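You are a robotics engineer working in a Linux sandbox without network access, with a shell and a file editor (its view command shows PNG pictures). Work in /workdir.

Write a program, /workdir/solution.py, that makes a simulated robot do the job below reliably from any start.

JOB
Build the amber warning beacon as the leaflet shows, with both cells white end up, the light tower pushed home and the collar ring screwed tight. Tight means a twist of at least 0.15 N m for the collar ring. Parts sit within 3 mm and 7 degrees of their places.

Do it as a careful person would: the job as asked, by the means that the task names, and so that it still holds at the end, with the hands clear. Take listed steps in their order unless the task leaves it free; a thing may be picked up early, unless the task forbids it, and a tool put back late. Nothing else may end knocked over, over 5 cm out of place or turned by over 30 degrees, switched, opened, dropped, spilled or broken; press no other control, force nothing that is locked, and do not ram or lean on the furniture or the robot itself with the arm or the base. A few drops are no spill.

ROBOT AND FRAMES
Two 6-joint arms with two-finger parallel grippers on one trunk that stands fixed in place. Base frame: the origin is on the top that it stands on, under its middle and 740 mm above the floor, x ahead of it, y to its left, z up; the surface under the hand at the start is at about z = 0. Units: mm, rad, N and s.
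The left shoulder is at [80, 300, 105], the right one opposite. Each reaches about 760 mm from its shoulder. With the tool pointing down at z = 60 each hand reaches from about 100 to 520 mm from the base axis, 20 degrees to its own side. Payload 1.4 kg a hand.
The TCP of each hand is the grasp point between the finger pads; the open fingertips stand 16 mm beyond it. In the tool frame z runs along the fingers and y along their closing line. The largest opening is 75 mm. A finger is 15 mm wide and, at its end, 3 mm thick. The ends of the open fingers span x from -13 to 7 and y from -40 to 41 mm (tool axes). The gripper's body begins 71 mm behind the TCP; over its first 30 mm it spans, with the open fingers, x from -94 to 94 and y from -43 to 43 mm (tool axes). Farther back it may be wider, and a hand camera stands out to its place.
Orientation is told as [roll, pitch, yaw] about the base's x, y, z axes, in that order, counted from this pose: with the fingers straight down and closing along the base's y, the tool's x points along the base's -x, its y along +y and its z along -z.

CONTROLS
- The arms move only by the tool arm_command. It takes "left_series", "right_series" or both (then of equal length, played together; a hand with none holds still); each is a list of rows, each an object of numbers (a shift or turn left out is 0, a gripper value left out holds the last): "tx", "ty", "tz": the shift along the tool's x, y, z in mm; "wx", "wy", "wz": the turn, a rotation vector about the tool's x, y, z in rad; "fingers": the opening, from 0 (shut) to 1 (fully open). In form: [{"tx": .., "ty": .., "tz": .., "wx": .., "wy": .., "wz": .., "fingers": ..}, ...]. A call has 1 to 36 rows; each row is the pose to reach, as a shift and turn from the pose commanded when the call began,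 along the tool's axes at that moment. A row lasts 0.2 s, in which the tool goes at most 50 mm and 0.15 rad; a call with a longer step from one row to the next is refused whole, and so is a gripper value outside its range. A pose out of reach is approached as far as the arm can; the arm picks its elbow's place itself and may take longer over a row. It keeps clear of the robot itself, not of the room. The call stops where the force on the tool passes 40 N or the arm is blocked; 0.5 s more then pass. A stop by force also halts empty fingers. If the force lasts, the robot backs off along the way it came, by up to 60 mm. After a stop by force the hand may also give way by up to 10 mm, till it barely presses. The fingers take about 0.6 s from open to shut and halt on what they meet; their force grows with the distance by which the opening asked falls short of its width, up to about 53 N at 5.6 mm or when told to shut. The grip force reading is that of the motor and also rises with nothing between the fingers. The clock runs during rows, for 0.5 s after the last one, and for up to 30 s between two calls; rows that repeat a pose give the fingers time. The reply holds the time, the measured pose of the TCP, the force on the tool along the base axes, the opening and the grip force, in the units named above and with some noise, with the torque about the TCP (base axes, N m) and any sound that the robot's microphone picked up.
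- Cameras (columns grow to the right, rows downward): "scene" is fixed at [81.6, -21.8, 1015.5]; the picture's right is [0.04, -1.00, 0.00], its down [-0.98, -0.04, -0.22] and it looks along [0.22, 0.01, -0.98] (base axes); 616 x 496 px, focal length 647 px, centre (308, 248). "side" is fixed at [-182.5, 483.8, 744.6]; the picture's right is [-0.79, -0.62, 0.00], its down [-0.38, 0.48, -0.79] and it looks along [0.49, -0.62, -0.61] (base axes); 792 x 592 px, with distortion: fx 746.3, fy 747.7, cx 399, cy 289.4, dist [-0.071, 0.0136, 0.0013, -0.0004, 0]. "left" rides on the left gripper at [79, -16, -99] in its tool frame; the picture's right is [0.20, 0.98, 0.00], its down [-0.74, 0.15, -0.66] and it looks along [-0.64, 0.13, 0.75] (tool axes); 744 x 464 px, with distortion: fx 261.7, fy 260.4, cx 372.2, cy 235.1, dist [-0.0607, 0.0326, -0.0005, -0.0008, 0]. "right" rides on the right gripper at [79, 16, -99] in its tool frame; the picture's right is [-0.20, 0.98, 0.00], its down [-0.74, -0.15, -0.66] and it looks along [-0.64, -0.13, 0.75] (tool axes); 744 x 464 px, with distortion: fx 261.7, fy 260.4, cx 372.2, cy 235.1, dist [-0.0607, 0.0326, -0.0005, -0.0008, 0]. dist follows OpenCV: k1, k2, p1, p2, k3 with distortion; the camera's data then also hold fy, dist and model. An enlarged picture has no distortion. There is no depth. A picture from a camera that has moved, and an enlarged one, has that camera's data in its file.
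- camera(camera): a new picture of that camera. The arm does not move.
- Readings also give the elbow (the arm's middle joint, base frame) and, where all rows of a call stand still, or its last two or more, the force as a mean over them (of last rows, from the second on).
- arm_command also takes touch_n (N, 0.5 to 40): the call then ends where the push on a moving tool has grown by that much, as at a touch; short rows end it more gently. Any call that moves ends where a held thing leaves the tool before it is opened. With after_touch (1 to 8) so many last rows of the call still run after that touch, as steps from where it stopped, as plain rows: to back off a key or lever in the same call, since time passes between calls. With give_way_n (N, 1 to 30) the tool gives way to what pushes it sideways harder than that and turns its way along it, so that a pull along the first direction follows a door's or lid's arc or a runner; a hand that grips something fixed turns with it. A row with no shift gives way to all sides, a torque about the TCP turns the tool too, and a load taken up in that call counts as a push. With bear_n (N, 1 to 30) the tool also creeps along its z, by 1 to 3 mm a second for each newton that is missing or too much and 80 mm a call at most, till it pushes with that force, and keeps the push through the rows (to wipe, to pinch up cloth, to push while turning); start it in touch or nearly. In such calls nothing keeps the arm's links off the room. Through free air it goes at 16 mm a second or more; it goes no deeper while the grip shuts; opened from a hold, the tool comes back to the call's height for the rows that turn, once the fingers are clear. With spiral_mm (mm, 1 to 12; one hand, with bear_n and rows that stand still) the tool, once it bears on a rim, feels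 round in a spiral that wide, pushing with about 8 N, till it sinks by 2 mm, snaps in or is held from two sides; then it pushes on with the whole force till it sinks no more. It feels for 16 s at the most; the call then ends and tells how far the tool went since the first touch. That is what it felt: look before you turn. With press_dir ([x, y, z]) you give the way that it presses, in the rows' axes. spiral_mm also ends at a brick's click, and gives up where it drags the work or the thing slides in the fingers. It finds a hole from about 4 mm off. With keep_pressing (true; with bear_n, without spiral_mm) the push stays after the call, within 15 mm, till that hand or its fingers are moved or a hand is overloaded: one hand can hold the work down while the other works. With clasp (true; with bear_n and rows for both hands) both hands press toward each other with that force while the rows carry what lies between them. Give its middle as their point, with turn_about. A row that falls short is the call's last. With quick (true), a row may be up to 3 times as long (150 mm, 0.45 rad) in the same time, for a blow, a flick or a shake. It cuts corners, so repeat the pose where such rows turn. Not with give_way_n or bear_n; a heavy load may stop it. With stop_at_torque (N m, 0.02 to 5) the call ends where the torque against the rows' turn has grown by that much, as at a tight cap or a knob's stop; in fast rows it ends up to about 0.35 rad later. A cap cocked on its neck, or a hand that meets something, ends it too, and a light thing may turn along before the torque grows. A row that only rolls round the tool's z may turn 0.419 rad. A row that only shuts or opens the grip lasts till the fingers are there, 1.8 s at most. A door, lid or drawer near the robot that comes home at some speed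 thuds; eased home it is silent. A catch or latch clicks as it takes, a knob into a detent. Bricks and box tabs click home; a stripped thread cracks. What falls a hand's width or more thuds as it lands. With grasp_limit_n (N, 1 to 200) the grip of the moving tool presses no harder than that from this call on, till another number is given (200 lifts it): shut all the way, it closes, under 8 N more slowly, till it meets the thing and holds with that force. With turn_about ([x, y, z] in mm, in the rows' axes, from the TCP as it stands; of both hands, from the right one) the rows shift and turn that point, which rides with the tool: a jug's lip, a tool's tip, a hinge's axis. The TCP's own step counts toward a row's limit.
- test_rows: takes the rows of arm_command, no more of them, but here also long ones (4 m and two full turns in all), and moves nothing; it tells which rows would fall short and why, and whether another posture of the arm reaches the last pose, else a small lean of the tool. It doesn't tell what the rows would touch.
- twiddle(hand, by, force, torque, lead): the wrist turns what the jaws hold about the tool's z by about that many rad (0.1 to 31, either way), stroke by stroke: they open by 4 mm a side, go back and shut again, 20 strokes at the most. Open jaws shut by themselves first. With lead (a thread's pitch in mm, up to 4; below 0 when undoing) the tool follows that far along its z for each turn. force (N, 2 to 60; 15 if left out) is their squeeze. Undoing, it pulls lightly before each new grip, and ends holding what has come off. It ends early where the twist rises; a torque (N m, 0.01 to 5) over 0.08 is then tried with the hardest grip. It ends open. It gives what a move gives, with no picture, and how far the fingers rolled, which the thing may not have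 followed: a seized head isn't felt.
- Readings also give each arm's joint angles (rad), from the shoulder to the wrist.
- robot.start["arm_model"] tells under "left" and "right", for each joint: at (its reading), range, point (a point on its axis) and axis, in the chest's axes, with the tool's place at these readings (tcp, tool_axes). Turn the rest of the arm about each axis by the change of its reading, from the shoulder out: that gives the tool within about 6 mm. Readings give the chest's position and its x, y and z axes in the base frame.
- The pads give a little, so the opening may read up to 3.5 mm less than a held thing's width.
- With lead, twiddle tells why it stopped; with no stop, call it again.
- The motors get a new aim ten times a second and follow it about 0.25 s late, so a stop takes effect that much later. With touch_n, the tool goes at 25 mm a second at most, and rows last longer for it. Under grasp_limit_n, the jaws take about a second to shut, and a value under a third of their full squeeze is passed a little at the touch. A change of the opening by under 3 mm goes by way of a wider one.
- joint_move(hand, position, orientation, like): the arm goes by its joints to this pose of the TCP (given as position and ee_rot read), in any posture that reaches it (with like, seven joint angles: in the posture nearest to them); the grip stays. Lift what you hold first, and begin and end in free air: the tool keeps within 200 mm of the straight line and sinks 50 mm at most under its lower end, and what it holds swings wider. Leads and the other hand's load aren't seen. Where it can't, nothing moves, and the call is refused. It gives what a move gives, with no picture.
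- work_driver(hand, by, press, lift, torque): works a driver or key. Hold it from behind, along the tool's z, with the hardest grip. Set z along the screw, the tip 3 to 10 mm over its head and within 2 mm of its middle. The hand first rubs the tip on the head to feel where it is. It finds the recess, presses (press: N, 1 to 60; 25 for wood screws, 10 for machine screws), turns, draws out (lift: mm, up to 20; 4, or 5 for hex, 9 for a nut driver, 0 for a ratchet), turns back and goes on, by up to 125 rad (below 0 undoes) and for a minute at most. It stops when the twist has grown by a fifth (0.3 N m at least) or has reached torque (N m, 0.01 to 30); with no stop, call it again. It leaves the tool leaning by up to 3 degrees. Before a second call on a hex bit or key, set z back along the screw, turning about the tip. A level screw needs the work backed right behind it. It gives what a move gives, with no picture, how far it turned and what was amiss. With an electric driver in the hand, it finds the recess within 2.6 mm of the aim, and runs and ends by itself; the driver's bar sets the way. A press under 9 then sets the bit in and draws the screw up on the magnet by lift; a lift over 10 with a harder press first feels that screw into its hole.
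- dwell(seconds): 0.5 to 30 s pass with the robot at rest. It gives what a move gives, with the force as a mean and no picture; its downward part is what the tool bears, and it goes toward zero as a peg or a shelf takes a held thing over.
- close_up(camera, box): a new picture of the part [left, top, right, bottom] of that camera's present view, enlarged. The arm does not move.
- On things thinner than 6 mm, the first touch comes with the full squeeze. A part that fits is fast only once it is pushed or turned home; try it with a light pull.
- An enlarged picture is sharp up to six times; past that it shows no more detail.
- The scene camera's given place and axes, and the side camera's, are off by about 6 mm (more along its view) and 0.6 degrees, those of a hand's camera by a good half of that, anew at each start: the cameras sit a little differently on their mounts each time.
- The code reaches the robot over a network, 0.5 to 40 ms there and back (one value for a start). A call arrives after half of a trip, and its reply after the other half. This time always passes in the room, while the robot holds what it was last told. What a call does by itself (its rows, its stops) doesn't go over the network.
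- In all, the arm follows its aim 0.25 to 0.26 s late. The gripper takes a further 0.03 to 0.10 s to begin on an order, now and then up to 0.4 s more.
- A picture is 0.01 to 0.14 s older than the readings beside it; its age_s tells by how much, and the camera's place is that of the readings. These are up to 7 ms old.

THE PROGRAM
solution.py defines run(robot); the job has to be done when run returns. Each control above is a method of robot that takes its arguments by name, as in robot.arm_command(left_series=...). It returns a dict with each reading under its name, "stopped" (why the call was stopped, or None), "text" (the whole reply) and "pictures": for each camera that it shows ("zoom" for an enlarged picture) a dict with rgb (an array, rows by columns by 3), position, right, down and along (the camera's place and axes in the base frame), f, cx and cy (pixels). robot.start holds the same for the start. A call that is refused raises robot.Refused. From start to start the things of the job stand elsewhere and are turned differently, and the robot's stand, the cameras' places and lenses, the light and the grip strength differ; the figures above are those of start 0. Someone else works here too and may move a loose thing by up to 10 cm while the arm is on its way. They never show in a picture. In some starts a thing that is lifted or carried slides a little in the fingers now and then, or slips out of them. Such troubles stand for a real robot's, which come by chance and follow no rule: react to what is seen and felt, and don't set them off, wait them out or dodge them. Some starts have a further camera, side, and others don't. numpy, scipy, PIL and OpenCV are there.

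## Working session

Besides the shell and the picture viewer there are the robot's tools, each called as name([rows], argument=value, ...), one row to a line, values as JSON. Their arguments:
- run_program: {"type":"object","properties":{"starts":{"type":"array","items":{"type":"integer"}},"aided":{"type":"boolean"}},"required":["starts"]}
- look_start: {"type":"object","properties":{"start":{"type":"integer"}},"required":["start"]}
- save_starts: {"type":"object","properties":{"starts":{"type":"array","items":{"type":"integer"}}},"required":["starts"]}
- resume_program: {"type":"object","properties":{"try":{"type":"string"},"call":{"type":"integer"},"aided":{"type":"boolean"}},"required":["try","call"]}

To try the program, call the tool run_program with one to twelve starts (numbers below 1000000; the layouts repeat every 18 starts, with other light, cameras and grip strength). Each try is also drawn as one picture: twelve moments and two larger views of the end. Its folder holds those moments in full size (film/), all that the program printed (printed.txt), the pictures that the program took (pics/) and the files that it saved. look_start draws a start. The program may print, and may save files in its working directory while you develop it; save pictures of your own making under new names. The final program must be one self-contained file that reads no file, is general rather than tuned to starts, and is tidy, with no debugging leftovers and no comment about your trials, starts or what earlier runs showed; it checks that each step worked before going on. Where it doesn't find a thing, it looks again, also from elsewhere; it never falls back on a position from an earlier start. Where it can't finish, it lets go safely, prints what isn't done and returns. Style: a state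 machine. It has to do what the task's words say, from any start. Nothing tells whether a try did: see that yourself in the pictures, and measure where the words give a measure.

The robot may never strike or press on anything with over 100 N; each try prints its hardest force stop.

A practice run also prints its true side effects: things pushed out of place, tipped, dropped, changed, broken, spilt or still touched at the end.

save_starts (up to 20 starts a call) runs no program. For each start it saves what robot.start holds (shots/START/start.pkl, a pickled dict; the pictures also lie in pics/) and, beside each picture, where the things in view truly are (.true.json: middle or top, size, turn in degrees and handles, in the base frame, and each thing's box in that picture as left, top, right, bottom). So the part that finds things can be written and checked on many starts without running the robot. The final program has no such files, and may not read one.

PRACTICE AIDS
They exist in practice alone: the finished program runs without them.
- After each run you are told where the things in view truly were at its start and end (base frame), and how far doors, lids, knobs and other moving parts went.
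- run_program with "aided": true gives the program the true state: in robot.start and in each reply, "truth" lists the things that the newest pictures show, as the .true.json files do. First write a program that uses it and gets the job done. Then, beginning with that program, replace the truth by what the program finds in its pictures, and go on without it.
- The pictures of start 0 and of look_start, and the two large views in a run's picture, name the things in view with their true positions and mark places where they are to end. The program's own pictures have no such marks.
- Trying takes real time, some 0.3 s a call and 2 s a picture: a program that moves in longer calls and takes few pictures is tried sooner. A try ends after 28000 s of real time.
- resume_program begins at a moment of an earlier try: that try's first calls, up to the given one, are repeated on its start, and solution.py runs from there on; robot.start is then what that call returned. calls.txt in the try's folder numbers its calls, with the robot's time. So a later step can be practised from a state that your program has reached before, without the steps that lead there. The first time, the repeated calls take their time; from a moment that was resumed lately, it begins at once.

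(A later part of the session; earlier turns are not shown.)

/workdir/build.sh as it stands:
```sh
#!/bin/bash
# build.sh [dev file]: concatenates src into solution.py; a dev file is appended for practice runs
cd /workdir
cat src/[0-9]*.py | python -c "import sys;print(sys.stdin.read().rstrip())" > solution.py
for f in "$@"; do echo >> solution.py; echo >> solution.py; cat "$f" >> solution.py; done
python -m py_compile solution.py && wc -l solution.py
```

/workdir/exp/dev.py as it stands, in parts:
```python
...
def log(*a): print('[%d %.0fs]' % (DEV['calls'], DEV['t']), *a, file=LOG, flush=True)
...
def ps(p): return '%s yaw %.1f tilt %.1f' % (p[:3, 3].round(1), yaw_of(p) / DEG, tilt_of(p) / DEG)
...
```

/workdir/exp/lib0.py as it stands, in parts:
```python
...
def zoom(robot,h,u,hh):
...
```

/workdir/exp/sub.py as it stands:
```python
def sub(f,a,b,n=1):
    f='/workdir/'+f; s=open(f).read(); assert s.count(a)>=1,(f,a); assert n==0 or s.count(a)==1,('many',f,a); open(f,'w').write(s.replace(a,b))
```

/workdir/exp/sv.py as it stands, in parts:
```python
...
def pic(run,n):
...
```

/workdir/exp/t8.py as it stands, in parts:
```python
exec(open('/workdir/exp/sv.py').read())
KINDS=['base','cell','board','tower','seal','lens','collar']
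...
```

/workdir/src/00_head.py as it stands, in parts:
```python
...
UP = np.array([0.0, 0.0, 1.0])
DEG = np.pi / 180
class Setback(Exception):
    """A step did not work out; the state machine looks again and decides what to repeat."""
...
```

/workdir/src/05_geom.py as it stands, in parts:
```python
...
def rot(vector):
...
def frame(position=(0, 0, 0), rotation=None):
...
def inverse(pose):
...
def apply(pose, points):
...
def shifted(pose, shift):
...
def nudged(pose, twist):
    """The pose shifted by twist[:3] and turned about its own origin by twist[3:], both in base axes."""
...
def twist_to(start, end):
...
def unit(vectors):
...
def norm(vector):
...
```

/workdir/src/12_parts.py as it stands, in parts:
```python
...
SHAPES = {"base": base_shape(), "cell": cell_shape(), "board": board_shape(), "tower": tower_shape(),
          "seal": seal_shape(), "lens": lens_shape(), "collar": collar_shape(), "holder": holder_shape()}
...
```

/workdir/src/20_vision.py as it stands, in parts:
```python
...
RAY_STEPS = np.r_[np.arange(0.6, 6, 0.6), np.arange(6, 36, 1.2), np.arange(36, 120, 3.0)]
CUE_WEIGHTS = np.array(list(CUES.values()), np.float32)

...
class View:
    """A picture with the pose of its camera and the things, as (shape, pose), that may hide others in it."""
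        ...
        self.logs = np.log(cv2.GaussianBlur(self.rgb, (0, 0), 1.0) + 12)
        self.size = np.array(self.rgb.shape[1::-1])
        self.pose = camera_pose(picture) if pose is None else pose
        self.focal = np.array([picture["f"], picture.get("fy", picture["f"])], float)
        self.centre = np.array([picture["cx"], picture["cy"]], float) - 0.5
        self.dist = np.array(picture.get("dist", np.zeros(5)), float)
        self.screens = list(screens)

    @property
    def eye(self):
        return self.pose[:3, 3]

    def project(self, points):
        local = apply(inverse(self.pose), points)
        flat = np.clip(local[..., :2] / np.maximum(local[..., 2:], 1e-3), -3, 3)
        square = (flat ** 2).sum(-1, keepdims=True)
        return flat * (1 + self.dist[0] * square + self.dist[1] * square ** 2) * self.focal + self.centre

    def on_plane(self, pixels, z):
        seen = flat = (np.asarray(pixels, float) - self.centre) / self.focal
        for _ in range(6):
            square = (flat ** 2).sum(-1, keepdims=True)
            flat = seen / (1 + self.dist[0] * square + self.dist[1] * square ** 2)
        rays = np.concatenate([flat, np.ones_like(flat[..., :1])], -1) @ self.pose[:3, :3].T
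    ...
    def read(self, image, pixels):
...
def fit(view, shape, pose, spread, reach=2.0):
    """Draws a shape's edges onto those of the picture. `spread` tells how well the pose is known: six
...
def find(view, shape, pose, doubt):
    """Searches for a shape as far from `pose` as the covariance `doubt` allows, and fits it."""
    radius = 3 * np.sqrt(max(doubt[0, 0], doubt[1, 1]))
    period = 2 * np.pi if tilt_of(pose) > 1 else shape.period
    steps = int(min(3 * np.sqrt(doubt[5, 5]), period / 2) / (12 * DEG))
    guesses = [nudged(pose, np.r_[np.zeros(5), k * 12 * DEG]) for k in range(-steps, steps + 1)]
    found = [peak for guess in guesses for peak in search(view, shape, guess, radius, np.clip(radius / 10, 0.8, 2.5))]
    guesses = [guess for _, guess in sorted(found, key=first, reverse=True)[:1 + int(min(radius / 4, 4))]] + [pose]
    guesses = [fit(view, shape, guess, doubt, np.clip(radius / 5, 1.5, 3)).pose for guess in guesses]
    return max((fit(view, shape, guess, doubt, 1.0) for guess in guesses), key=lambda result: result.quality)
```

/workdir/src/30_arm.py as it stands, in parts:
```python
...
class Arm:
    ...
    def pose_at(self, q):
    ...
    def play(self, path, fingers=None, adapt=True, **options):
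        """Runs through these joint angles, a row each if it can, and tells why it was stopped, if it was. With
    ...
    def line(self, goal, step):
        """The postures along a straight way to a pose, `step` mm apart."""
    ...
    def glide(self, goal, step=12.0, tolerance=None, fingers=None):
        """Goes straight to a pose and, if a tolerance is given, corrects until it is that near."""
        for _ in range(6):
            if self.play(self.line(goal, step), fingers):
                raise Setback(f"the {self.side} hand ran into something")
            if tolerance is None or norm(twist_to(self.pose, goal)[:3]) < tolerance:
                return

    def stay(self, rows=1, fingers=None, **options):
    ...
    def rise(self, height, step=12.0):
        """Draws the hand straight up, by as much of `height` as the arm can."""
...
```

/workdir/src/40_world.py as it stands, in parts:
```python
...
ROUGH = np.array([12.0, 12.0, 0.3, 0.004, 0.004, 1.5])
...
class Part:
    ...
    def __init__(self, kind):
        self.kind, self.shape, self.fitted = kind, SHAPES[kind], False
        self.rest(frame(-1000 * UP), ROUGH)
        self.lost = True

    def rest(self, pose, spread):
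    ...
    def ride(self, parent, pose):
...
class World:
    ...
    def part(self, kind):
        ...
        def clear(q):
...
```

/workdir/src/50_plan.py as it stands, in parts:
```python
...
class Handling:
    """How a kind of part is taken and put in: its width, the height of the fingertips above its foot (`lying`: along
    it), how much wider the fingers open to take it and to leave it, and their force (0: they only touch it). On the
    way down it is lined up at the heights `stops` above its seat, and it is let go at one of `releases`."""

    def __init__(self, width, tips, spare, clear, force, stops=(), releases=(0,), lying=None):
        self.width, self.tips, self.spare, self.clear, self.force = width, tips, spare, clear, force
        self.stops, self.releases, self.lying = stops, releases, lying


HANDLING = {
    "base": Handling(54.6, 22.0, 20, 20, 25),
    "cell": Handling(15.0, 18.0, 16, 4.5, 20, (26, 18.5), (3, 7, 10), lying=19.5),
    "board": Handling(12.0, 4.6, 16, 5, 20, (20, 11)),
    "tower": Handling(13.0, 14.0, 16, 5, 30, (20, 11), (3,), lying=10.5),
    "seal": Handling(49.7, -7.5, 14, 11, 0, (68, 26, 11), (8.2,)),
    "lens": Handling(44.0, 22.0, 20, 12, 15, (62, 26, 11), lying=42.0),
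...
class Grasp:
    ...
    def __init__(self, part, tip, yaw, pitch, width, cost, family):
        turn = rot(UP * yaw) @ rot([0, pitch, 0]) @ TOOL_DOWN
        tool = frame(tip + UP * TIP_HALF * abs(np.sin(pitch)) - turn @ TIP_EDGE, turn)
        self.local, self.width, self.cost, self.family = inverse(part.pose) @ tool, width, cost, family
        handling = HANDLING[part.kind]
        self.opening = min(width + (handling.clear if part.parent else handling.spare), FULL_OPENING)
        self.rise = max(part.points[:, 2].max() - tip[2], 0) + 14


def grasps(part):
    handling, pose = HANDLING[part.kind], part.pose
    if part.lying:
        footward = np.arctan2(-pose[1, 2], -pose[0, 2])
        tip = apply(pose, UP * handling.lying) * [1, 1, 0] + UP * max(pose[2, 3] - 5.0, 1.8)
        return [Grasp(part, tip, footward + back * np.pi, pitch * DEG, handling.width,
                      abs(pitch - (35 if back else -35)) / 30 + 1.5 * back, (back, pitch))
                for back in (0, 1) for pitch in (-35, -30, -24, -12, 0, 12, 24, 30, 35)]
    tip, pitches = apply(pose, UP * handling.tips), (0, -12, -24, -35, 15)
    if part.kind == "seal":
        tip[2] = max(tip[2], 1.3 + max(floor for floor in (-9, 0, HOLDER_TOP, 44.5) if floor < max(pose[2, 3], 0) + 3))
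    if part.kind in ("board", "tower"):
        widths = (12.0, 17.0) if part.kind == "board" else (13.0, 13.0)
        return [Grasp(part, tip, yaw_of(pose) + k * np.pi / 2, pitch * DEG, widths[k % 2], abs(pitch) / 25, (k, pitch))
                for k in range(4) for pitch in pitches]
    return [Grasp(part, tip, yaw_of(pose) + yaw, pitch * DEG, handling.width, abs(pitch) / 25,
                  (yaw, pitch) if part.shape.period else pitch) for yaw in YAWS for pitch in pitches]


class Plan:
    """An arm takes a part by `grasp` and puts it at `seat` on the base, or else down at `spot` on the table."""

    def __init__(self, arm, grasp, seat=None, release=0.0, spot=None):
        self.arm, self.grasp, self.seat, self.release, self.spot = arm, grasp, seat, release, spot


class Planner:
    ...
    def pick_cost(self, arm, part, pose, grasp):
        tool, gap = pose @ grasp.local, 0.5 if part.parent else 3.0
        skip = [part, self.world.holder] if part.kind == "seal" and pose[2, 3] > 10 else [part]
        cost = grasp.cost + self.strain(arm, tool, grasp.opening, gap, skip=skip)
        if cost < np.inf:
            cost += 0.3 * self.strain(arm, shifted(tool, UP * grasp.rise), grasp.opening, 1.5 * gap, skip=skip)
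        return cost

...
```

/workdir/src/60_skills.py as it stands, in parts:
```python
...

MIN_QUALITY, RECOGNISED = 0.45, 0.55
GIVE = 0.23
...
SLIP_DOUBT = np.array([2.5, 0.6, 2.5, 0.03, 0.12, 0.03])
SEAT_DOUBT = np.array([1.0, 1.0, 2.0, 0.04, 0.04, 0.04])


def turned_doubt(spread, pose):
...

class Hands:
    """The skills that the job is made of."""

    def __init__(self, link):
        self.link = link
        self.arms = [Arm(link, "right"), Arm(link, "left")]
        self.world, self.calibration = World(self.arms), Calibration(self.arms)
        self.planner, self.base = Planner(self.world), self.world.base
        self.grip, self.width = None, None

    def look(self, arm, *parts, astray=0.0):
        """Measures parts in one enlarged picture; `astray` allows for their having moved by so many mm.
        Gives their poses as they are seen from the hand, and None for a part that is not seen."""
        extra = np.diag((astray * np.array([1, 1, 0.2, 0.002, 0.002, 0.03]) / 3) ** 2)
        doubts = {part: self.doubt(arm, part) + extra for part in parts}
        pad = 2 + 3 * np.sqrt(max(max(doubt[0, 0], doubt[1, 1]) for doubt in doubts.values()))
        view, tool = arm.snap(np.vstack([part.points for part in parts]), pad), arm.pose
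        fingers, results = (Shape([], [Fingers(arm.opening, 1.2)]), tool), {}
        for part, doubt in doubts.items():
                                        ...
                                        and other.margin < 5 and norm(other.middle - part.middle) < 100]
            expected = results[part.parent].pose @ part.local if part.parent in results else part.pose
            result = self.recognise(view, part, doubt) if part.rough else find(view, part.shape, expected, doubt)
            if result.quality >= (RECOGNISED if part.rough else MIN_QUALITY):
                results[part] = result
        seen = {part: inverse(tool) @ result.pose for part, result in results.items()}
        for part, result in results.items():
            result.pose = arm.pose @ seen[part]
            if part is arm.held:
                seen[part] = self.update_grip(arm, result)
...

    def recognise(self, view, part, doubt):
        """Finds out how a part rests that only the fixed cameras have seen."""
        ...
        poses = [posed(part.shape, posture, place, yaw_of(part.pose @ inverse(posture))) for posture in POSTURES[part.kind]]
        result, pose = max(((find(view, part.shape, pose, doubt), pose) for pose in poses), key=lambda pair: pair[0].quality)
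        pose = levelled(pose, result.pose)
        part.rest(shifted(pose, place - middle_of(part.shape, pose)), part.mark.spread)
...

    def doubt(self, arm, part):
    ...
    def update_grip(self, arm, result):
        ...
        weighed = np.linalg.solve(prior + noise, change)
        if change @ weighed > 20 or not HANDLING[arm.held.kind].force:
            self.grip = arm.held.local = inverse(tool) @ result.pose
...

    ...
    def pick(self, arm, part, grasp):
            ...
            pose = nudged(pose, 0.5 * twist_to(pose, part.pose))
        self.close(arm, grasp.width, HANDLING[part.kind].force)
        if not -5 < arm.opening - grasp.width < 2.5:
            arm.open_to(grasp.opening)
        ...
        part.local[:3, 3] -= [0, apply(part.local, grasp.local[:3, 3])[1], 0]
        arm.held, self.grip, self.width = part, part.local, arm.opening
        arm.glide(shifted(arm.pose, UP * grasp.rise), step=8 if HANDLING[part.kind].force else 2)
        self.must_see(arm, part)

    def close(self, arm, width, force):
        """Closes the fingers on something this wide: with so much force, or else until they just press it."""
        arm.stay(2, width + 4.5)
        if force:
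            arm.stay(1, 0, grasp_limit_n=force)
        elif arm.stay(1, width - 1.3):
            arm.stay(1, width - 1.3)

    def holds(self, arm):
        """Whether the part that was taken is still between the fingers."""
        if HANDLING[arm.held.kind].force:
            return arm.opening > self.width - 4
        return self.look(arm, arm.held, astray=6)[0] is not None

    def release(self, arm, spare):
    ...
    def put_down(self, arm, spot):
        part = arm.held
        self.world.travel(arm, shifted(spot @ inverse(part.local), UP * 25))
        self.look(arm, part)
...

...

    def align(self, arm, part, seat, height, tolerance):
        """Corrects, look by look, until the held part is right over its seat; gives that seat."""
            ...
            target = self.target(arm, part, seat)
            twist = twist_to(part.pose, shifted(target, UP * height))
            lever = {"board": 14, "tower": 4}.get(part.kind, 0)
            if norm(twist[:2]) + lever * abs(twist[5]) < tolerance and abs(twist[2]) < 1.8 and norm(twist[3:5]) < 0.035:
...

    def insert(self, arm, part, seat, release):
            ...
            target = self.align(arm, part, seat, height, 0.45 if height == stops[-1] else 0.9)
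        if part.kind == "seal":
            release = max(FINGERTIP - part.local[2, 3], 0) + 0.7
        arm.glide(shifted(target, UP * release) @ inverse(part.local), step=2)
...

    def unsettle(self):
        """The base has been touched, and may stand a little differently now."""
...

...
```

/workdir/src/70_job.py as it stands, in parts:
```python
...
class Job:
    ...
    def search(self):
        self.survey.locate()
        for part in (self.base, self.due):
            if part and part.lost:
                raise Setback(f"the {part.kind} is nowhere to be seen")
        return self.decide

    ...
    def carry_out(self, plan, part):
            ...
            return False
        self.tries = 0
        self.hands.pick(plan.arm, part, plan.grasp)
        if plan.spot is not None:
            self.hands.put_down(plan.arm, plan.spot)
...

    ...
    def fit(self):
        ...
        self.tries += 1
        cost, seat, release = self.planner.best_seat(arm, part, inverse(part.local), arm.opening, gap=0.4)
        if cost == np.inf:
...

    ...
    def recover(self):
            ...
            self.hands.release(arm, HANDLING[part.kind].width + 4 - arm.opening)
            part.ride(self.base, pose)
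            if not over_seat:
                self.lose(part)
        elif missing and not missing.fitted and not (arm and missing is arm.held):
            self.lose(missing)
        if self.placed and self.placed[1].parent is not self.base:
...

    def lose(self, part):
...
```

```bash
cd /workdir; for k in 8 17 10 19; do echo "--- $k"; grep 'RES\|GRASP' runs/032_start$k/log.txt | cut -c1-290 | sed 's/np.float64//g; s/^[^R]*RES//'; done
```

```text
--- 8
[10 13s] GRASP 0 0.01808553168055638
 quick 2.3 200 HELD off 0.7 depth 7.6 [(48.6, 49.3, 4.9), (48.81, 49.3, 4.7), (49.0, 48.6, 49.7), (49.48, 49.7, 1.1), (49.38, 49.7, 0.3), (49.22, 49.7, 4.0)] (49.7, 4.0) ['STOP z50.4 w49.0', 'ok z69.3 w49.0'] q 0.68 slid 6.3 tilt 1.0 f 0.6
 quick 1.5 200 FAIL off 0.0 depth 7.5 [(49.36, 49.7, 0.8)] (49.7, 0.8) ['ok z63.6 w49.7'] q 0.06 slid 62.6 tilt 0.5 f 0.1
 quick 2.3 200 FAIL off -0.6 depth 8.0 [(49.36, 49.7, 0.0), (49.18, 49.7, 1.1), (49.08, 49.3, 3.4), (49.17, 49.7, 0.7), (49.04, 49.0, 12.5), (49.52, 49.7, 0.0)] (49.7, 0.0) ['ok z65.1 w49.7'] q 0.06 slid 66.1 tilt 1.7 f 0.1
 mid 2.0 200 FAIL off 0.5 depth 7.3 [(49.34, 50.0, 1.3)] (50.0, 1.3) ['ok z20.7 w49.7'] q 0.17 slid 20.7 tilt 0.8 f 0.0
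 fast 1.5 200 FAIL off -0.3 depth 7.4 [(49.34, 50.0, 1.1)] (50.0, 1.1) ['ok z29.9 w49.7'] q 0.06 slid 29.9 tilt 1.5 f 0.2
 mid 2.3 200 HELD off -0.8 depth 7.5 [(49.34, 50.0, 1.1), (49.24, 49.7, 2.5)] (49.7, 2.5) ['STOP z7.8 w49.0', 'ok z26.8 w49.0'] q 0.85 slid 2.8 tilt 2.0 f 0.7
 fast 2.3 200 HELD off -0.1 depth 7.8 [(49.24, 49.7, 2.9)] (49.7, 2.9) ['ok z35.6 w49.3'] q 0.82 slid 1.6 tilt 0.8 f 1.0
 slow 2.0 200 HELD off 0.7 depth 7.3 [(49.24, 49.7, 2.2)] (49.7, 2.2) ['ok z15.3 w49.3'] q 0.94 slid 4.3 tilt 0.8 f 0.5
 fast 2.3 200 HELD off 0.2 depth 7.3 [(49.24, 49.7, 1.9)] (49.7, 1.9) ['ok z34.8 w49.3'] q 0.36 slid -0.2 tilt 0.7 f 0.6
 quick 0 200 FAIL off -0.2 depth 8.4 [] (48.2, 53.1) ['STOP z69.9 w0.0', 'ok z69.6 w0.0'] q 0.08 slid 70.6 tilt 2.5 f 37.3
--- 17
[10 14s] GRASP 0 0.01760561673931995
 quick 2.3 200 HELD off 0.8 depth 8.0 [(48.6, 49.3, 5.6), (48.86, 49.0, 14.7), (49.34, 49.8, 0.1), (49.17, 49.8, 0.1), (48.99, 49.3, 3.5), (49.09, 49.4, 0.6)] (49.4, 0.6) ['ok z62.6 w49.4'] q 0.76 slid 0.6 tilt 0.6 f 0.8
 fast 2.3 200 HELD off 0.1 depth 7.3 [(48.95, 48.5, 51.3), (49.43, 49.4, 0.3), (49.27, 49.4, 0.2), (49.1, 49.4, 0.0), (48.92, 49.3, 3.7), (49.03, 49.4, 0.3)] (49.4, 0.3) ['ok z37.7 w49.4'] q 0.78 slid 2.7 tilt 0.5 f 1.0
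 quick 1.5 200 HELD off 0.2 depth 7.9 [(48.87, 49.3, 3.1), (49.0, 49.4, 1.3)] (49.4, 1.3) ['ok z62.5 w49.4'] q 0.73 slid 3.5 tilt 0.6 f 0.2
 fast 2.3 200 HELD off 0.5 depth 7.8 [(49.0, 51.8, 0.3), (48.84, 49.3, 2.1)] (49.3, 2.1) ['ok z37.1 w49.0'] q 0.80 slid 6.1 tilt 1.1 f 0.1
--- 10
[10 12s] GRASP 0 0.0038914578532865864
 fast 2.3 200 HELD off 0.7 depth 7.6 [(48.6, 48.8, 4.8), (48.8, 49.2, 1.6)] (49.2, 1.6) ['ok z37.5 w49.2'] q 0.81 slid 1.5 tilt 0.1 f 0.9
 slow 2.0 200 FAIL off -0.4 depth 7.7 [(48.8, 49.2, 0.7), (48.7, 48.8, 4.1), (48.86, 49.2, 0.0), (48.7, 49.2, 0.3), (48.57, 49.2, 0.1), (48.42, 48.8, 3.6)] (48.8, 3.6) ['STOP z3.7 w48.2', 'ok z19.0 w48.2'] q 0.41 slid 11.0 tilt 0.5 f 0.0
 quick 2.3 200 HELD off 0.5 depth 7.6 [(48.54, 48.8, 2.2)] (48.8, 2.2) ['ok z65.6 w48.5'] q 0.74 slid 1.6 tilt 1.1 f 0.9
 fast 2.3 200 HELD off 1.0 depth 7.6 [(48.54, 48.8, 1.7)] (48.8, 1.7) ['ok z36.1 w48.8'] q 0.78 slid 0.1 tilt 0.2 f 1.3
 quick 1.5 200 FAIL off -0.2 depth 7.6 [(48.54, 53.1, 7.2), (49.0, 48.8, 0.7)] (48.8, 0.7) ['ok z68.1 w48.8'] q 0.05 slid 67.1 tilt 0.5 f 0.1
 mid 2.3 200 HELD off -1.2 depth 8.2 [(49.0, 48.8, 1.1), (48.9, 49.2, 0.4), (48.75, 48.8, 3.0)] (48.8, 3.0) ['STOP z13.1 w48.5', 'ok z28.2 w48.5'] q 0.49 slid 4.2 tilt 15.1 f 0.6
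 quick 2.3 200 HELD off -0.8 depth 8.4 [(48.75, 48.8, 1.8)] (48.8, 1.8) ['ok z67.7 w48.8'] q 0.75 slid 0.7 tilt 6.3 f 1.1
 mid 2.0 200 FAIL off 0.3 depth 8.2 [(48.75, 48.8, 0.2), (48.61, 48.8, 0.2), (48.46, 48.8, 0.2), (48.32, 48.8, 4.2), (48.5, 48.8, 1.1)] (48.8, 1.1) ['ok z27.6 w48.8'] q 0.05 slid 28.6 tilt 1.9 f 0.1
--- 19
[10 14s] GRASP 0 0.018314566275874467
 mid 2.0 200 HELD off 0.2 depth 7.2 [(48.6, 48.6, 47.5), (49.08, 49.1, 12.1), (49.56, 50.0, 0.1), (49.41, 49.4, 2.4)] (49.4, 2.4) ['ok z24.1 w48.9'] q 0.85 slid 6.1 tilt 0.6 f 0.3
 quick 2.3 200 FAIL off -0.2 depth 7.9 [(49.41, 49.1, 1.4)] (49.1, 1.4) ['ok z62.6 w48.9'] q 0.04 slid 61.6 tilt 0.3 f 0.1
 slow 2.0 200 HELD off 0.6 depth 8.0 [(49.41, 48.9, 0.4), (49.28, 48.9, 0.1), (49.13, 48.9, 0.0), (48.97, 48.9, 0.1), (48.82, 48.9, 0.1), (48.66, 48.9, 0.0)] (48.9, 0.0) ['ok z17.7 w48.9'] q 0.77 slid 0.7 tilt 4.4 f 0.1
 fast 1.5 200 HELD off -0.0 depth 7.8 [(48.5, 48.9, 0.9)] (48.9, 0.9) ['STOP z3.3 w48.6', 'ok z36.5 w48.6'] q 0.53 slid 5.5 tilt 1.3 f 0.1
 fast 2.3 200 HELD off 0.7 depth 8.1 [(48.5, 48.9, 1.7)] (48.9, 1.7) ['ok z36.2 w48.6'] q 0.73 slid 1.2 tilt 4.5 f 0.9
 fast 2.3 200 HELD off 0.5 depth 8.1 [(48.5, 48.9, 1.8)] (48.9, 1.8) ['ok z35.3 w48.9'] q 0.76 slid 1.3 tilt 0.7 f 0.8
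 mid 2.3 200 FAIL off 0.1 depth 7.6 [(48.5, 48.9, 0.5), (48.36, 48.6, 4.2), (48.51, 48.9, 1.0), (48.41, 48.6, 3.9), (48.54, 48.9, 1.0), (48.43, 48.9, 0.1)] (48.9, 0.1) ['ok z24.9 w48.9'] q 0.13 slid 24.9 tilt 0.8 f 0.0
 quick 2.3 200 FAIL off -0.0 depth 7.8 [(48.26, 48.6, 4.8), (48.46, 48.9, 1.1), (48.36, 48.9, 0.3), (48.2, 48.6, 4.8), (48.4, 48.9, 0.2), (48.23, 48.6, 4.9)] (48.6, 4.9) ['STOP z48.4 w48.1', 'ok z65.9 w47.8'] q 0.07 slid 65.9 tilt 0.8 f 0.1
 quick 1.5 200 HELD off 0.0 depth 7.6 [(48.44, 48.9, 0.4), (48.35, 48.9, 3.6), (48.52, 48.9, 0.8)] (48.9, 0.8) ['ok z66.0 w48.9'] q 0.69 slid 1.0 tilt 0.3 f 0.9
 quick 0 15 FAIL off 1.5 depth 8.8 [] (48.6, 14.9) ['STOP z68.1 w31.6', 'ok z68.5 w19.4'] q 0.09 slid 69.5 tilt 1.5 f 0.0
```

```bash
cd /workdir
for k in 8 17 10 19; do grep 'RES.*HELD.* q 0\.[345]' runs/032_start$k/log.txt | sed 's/^\[\([0-9]*\) .*/\1/' | while read n; do printf "runs/032_start$k/my/%03d_seal.jpg " $n; done; done > /tmp/fs; cat /tmp/fs; python mont.py pics/m1.png 3 600 $(cat /tmp/fs) $(ls runs/032_start17/my/*.jpg | tail -1) $(ls runs/032_start10/my/*.jpg | tail -1)
```

```text
runs/032_start8/my/220_seal.jpg runs/032_start10/my/152_seal.jpg runs/032_start19/my/108_seal.jpg 
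```

View /workdir/pics/m1.png

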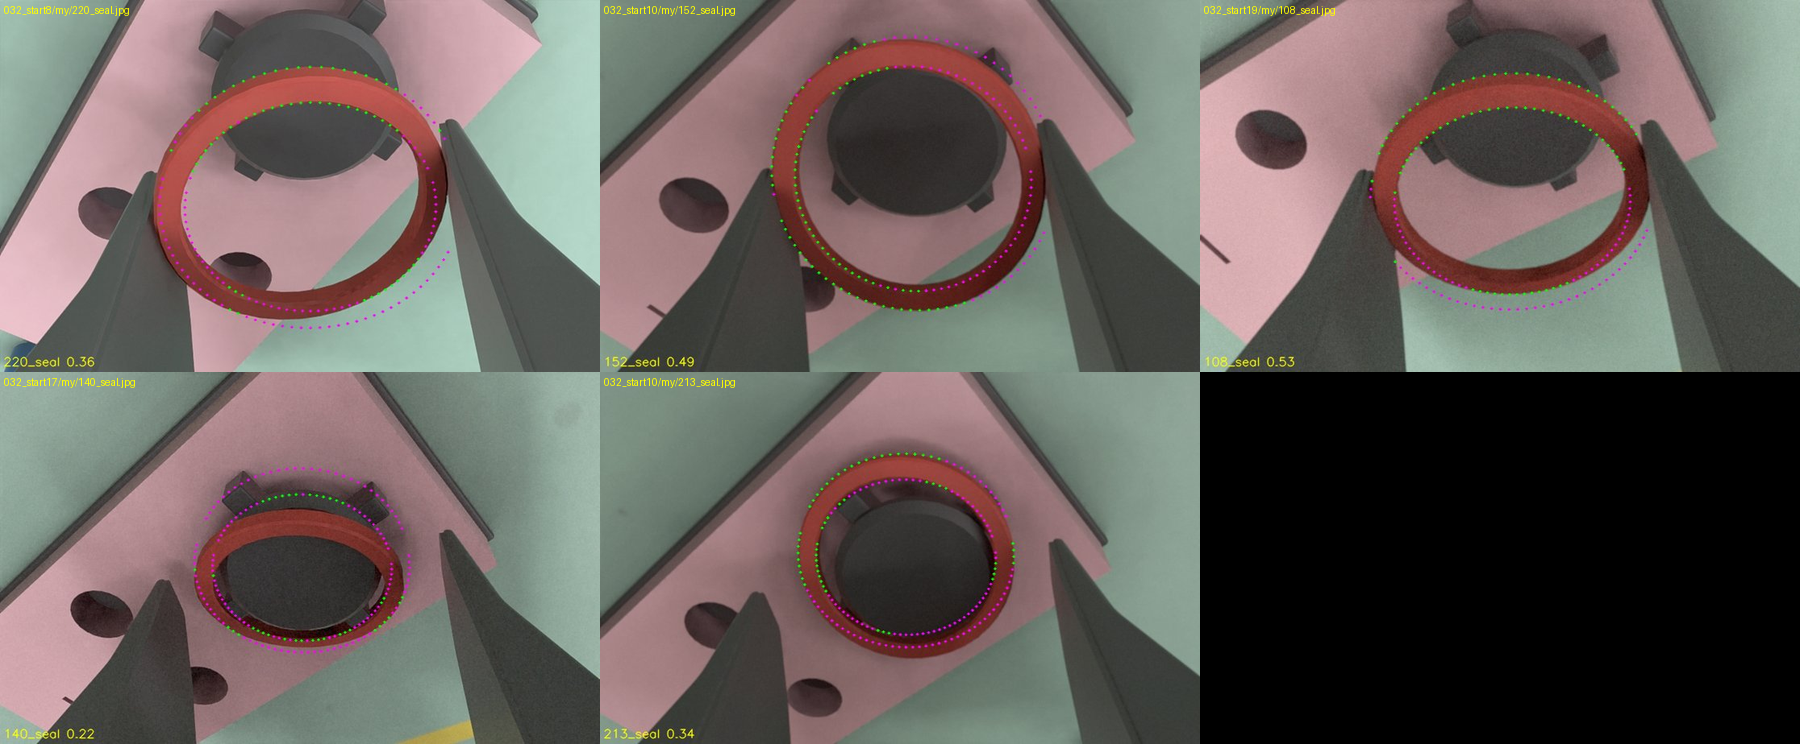

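```bash
cd /workdir && python - <<'E'
exec(open('/workdir/exp/sub.py').read())
sub('src/20_vision.py','''    steps = int(min(3 * np.sqrt(doubt[5, 5]), period / 2) / (12 * DEG))
    guesses = [nudged(pose, np.r_[np.zeros(5), k * 12 * DEG]) for k in range(-steps, steps + 1)]
''','''    counts = np.minimum([2, 2, 3] * np.sqrt(np.diag(doubt)[3:]), [0.5, 0.5, period / 2]) // TURN_STEP
    rolls, pitches, yaws = (np.arange(-count, count + 1) * TURN_STEP for count in counts)
    turns = {*itertools.product(rolls, pitches, [0.0]), *itertools.product([0.0], [0.0], yaws)}
    guesses = [nudged(pose, np.r_[0, 0, 0, turn]) for turn in sorted(turns)]
''')
sub('src/20_vision.py','''CUE_WEIGHTS =''','''TURN_STEP = 12 * DEG
CUE_WEIGHTS =''')
sub('src/30_arm.py','''    @property
    def pose(self):
        return self.pose_at(self.joints)
''','''    @property
    def grip_force(self):
        return self.link.reply[self.side + "_gripper_force"]

    @property
    def pose(self):
        return self.pose_at(self.joints)
''')
sub('src/30_arm.py','''        """Goes straight to a pose and, if a tolerance is given, corrects until it is that near."""
        for _ in range(6):
            if self.play(self.line(goal, step), fingers):
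                raise Setback(f"the {self.side} hand ran into something")
            if tolerance is None or norm(twist_to(self.pose, goal)[:3]) < tolerance:
                return
''','''        """Goes straight to a pose and, if a tolerance is given, corrects until it is that near. A soft thing that
        gives in the fingers may be reported as lost; the next look tells whether it is."""
        for _ in range(6):
            stopped = self.play(self.line(goal, step), fingers)
            if stopped and not (self.held and self.held.soft and "left the tool" in stopped):
                raise Setback(f"the {self.side} hand was stopped")
            if not stopped and (tolerance is None or norm(twist_to(self.pose, goal)[:3]) < tolerance):
                return
''')
sub('src/40_world.py','''        self.kind, self.shape, self.fitted = kind, SHAPES[kind], False
''','''        self.kind, self.shape, self.soft, self.fitted = kind, SHAPES[kind], kind == "seal", False
''')
sub('src/50_plan.py','"seal": Handling(49.7, -7.5,','"seal": Handling(49.7, -8.0,')
sub('src/50_plan.py','''        self.local, self.width, self.cost, self.family = inverse(part.pose) @ tool, width, cost, family
''','''        self.local, self.width, self.family = inverse(part.pose) @ tool, width, family
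        self.cost = cost + 12 * max(abs(self.local[2, 1]) - 0.05, 0)
''')
f='src/60_skills.py'
sub(f,'MIN_QUALITY, RECOGNISED = 0.45, 0.55','MIN_QUALITY, RECOGNISED, GOOD = 0.45, 0.55, 0.66\nPINCH = 2.35')
sub(f,'''SEAT_DOUBT = np.array([1.0, 1.0, 2.0, 0.04, 0.04, 0.04])
''','''SEAT_DOUBT = np.array([1.0, 1.0, 2.0, 0.04, 0.04, 0.04])
ASKEW = np.array([4.0, 4.0, 4.0, 0.14, 0.14, 0.14])
''')
sub(f,'''class Hands:
''','''def find_askew(view, shape, result):
    """Tries whether a thing that fits poorly has tilted; gives the better fit."""
    if result.quality >= GOOD:
        return result
    tilted = find(view, shape, result.pose, np.diag(ASKEW ** 2))
    return tilted if tilted.quality > max(result.quality + 0.15, RECOGNISED) else result


class Hands:
''')
sub(f,'''            result = self.recognise(view, part, doubt) if part.rough else find(view, part.shape, expected, doubt)
            if result.quality >= (RECOGNISED if part.rough else MIN_QUALITY):
''','''            result = self.recognise(view, part, doubt) if part.rough else find(view, part.shape, expected, doubt)
            if part.parent or part.soft:
                level, result = result, find_askew(view, part.shape, result)
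                if result is not level and not part.parent:
                    part.rest(result.pose, ASKEW)
            if result.quality >= (RECOGNISED if part.rough else MIN_QUALITY):
''')
sub(f,'''        if change @ weighed > 20 or not HANDLING[arm.held.kind].force:''','''        if change @ weighed > 20 or arm.held.soft:''')
sub(f,'''        self.close(arm, grasp.width, HANDLING[part.kind].force)
        if not -5''','''        if part.soft:
            self.pinch(arm, grasp.width)
        else:
            self.close(arm, grasp.width, HANDLING[part.kind].force)
        if not -5''')
sub(f,'''        arm.held, self.grip, self.width = part, part.local, arm.opening
        arm.glide(shifted(arm.pose, UP * grasp.rise), step=8 if HANDLING[part.kind].force else 2)
''','''        arm.held, self.grip, self.width, self.origin = part, part.local, arm.opening, pose
        if part.soft:
            arm.rise(40, step=45)
        else:
            arm.glide(shifted(arm.pose, UP * grasp.rise), step=8)
''')
sub(f,'''        """Closes the fingers on something this wide: with so much force, or else until they just press it."""
        arm.stay(2, width + 4.5)
        if force:
            arm.stay(1, 0, grasp_limit_n=force)
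        elif arm.stay(1, width - 1.3):
            arm.stay(1, width - 1.3)
''','''        """Closes the fingers on something this wide."""
        arm.stay(2, width + 4.5)
        arm.stay(1, 0, grasp_limit_n=force)

    def pinch(self, arm, width):
        """Closes the fingers anew until they barely press. The seal ring springs out of a firmer grip as it leaves
        its boss."""
        opening = width - 0.7
        for attempt in range(24):
            arm.stay(2, width + 4.5)
            arm.stay(1, opening)
            arm.stay(2)
            if abs(arm.grip_force - PINCH) < 0.7 + 0.03 * attempt:
                return
            opening += np.clip((arm.grip_force - PINCH) / 14, -0.14, 0.3)
''')
sub(f,'''        if HANDLING[arm.held.kind].force:
            return arm.opening > self.width - 4
        return self.look(arm, arm.held, astray=6)[0] is not None
''','''        if arm.held.soft:
            return self.look(arm, arm.held, astray=6)[0] is not None
        return arm.opening > self.width - 4
''')
sub(f,"self.grip, self.width = None, None","self.grip, self.width, self.origin = None, None, None")
sub(f,'''            twist = twist_to(part.pose, shifted(target, UP * height))
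''','''            twist = twist_to(arm.pose @ bearing(part), shifted(target, UP * height))
''')
s=open('/workdir/'+f).read(); a=s.index('    def align('); b=s.index('    def unsettle(')
s=s[:a]+s[a:b].replace('inverse(part.local)','inverse(bearing(part))')+s[b:]; open('/workdir/'+f,'w').write(s)
sub('src/50_plan.py','''class Plan:
''','''def bearing(part):
    """How a held part sits in the tool frame. A soft one that has slid along one finger will right itself."""
    if not part.soft:
        return part.local
    return frame(part.local[:3, 3], rot(np.cross(part.local[:3, 2], unit(part.local[:3, 2] * [1, 0, 1]))) @ part.local[:3, :3])


class Plan:
''')
sub('src/50_plan.py','how much wider the fingers open to take it and to leave it, and their force (0: they only touch it). On the','how much wider the fingers open to take it and to leave it, and their force. On the')
sub('src/70_job.py','inverse(part.local), arm.opening, gap=0.4)','inverse(bearing(part)), arm.opening, gap=0.4)')
sub('src/70_job.py','''            part.ride(self.base, pose)
            if not over_seat:
                self.lose(part)
''','''            part.ride(self.base, pose)
            if not over_seat:
                part.rest(self.hands.origin, ROUGH)
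                self.sited &= part is not self.base
''')
sub('src/70_job.py','''        for part in (self.base, self.due):
            if part and part.lost:
''','''        for part in (self.base, self.due):
            if part and part.lost:
                self.survey.refuted.clear()
''')
sub('src/70_job.py','''        self.tries = 0
        self.hands.pick''','''        self.tries = 0
        self.survey.refuted.clear()
        self.hands.pick''')
sub('src/60_skills.py','''        result, pose = max(((find(view, part.shape, pose, doubt), pose) for pose in poses), key=lambda pair: pair[0].quality)
''','''        results = [find(view, part.shape, pose, doubt) for pose in poses]
        best = np.argmax([result.quality - 0.03 * rank for rank, result in enumerate(results)])
        result, pose = results[best], poses[best]
''')
E
./build.sh exp/dev.py; cat > /tmp/t.py <<'E'
exec(open('/workdir/exp/sv.py').read())
import re
for run,n in (('032_start8',220),('032_start10',152),('032_start19',108),('032_start17',140),('032_start10',213),('031_start1',65),('031_start11',108)):
    # the n-th call that I logged is the matching zoom picture
    L=[l for l in open(f'runs/{run}/log.txt') if 'look ' in l]; idx=sorted({int(l[1:].split()[0]) for l in L}).index(n)
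    f=sorted(glob.glob(f'runs/{run}/pics/*zoom.png')); k=len({int(l[1:].split()[0]) for l in L})
    p=pic(run,int(os.path.basename(f[len(f)-k+idx])[:3])); v=View(p)
    red=(v.logs[...,0]-v.logs[...,1]>0.8); ys,xs=np.nonzero(red); c=np.array([xs.min()+xs.max(),ys.min()+ys.max()])/2
    d=v.focal[0]*49.4/(xs.max()-xs.min()); ray=v.pose[:3,:3]@np.r_[(c-v.centre)/v.focal,1]; P=v.eye+ray*d+[2,1,-2]
    t=time.time(); r=find(v,SHAPES['seal'],frame(P),np.diag(SEAT_DOUBT**2)); r2=find_askew(v,SHAPES['seal'],r); print(run,n,'%.2f %.2f'%(r.quality,r2.quality),ps(r2.pose),'%.1fs'%(time.time()-t))
E
python /tmp/t.py
```

```text
2314 solution.py
032_start8 220 0.46 0.86 [286.9 -25.3  64.6] yaw 0.0 tilt 9.5 0.3s
032_start10 152 0.20 0.81 [ 294.4 -165.2   49.4] yaw 0.5 tilt 23.5 0.2s
032_start19 108 0.75 0.75 [179.8  -7.3  58.3] yaw -0.0 tilt 1.9 0.1s
032_start17 140 0.24 1.00 [181.9  75.2  31.2] yaw -0.8 tilt 13.8 0.2s
032_start10 213 0.39 0.94 [ 297.4 -162.9   24.8] yaw -1.0 tilt 13.8 0.2s
031_start1 65 0.36 0.98 [180.3 -10.9  28.2] yaw 3.2 tilt 21.6 0.2s
031_start11 108 0.22 0.99 [296.   62.   31.5] yaw -0.6 tilt 17.7 0.4s
```

```bash
cd /workdir && python - <<'E'
exec(open('/workdir/exp/sub.py').read())
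sub('src/50_plan.py','''    tip, pitches = apply(pose, UP * handling.tips), (0, -12, -24, -35, 15)
    if part.kind == "seal":
''','''    tip, pitches = pose[:3, 3] + UP * handling.tips, (0, -12, -24, -35, 15)
    if part.soft:
''')
sub('src/50_plan.py','if part.kind == "seal" and pose[2, 3] > 10','if part.soft and pose[2, 3] > 10')
sub('src/60_skills.py','''        if part.kind == "seal":
            release =''','''        if part.soft:
            release =''')
E
cat > sm.sh <<'E'
#!/bin/bash
# sm.sh run: setbacks and ends of all starts of a run
for d in $(ls -d runs/$1_start* | sort -t t -k3 -n); do k=${d##*start}; echo "--- $k (layout $((k%18))) $(tail -1 $d/log.txt | cut -c1-60) $(grep -o 'tighten => .\{5\}' $d/log.txt | tail -1) $(tail -1 $d/printed.txt | cut -c1-70)"; grep 'SETBACK\|Error' $d/log.txt | sed 's/!! SETBACK//; s/ < g:[0-9]*//g' | cut -c1-${2:-150} | head -${3:-8}; done
E
chmod +x sm.sh; ./build.sh exp/dev.py
```

```text
2314 solution.py
```

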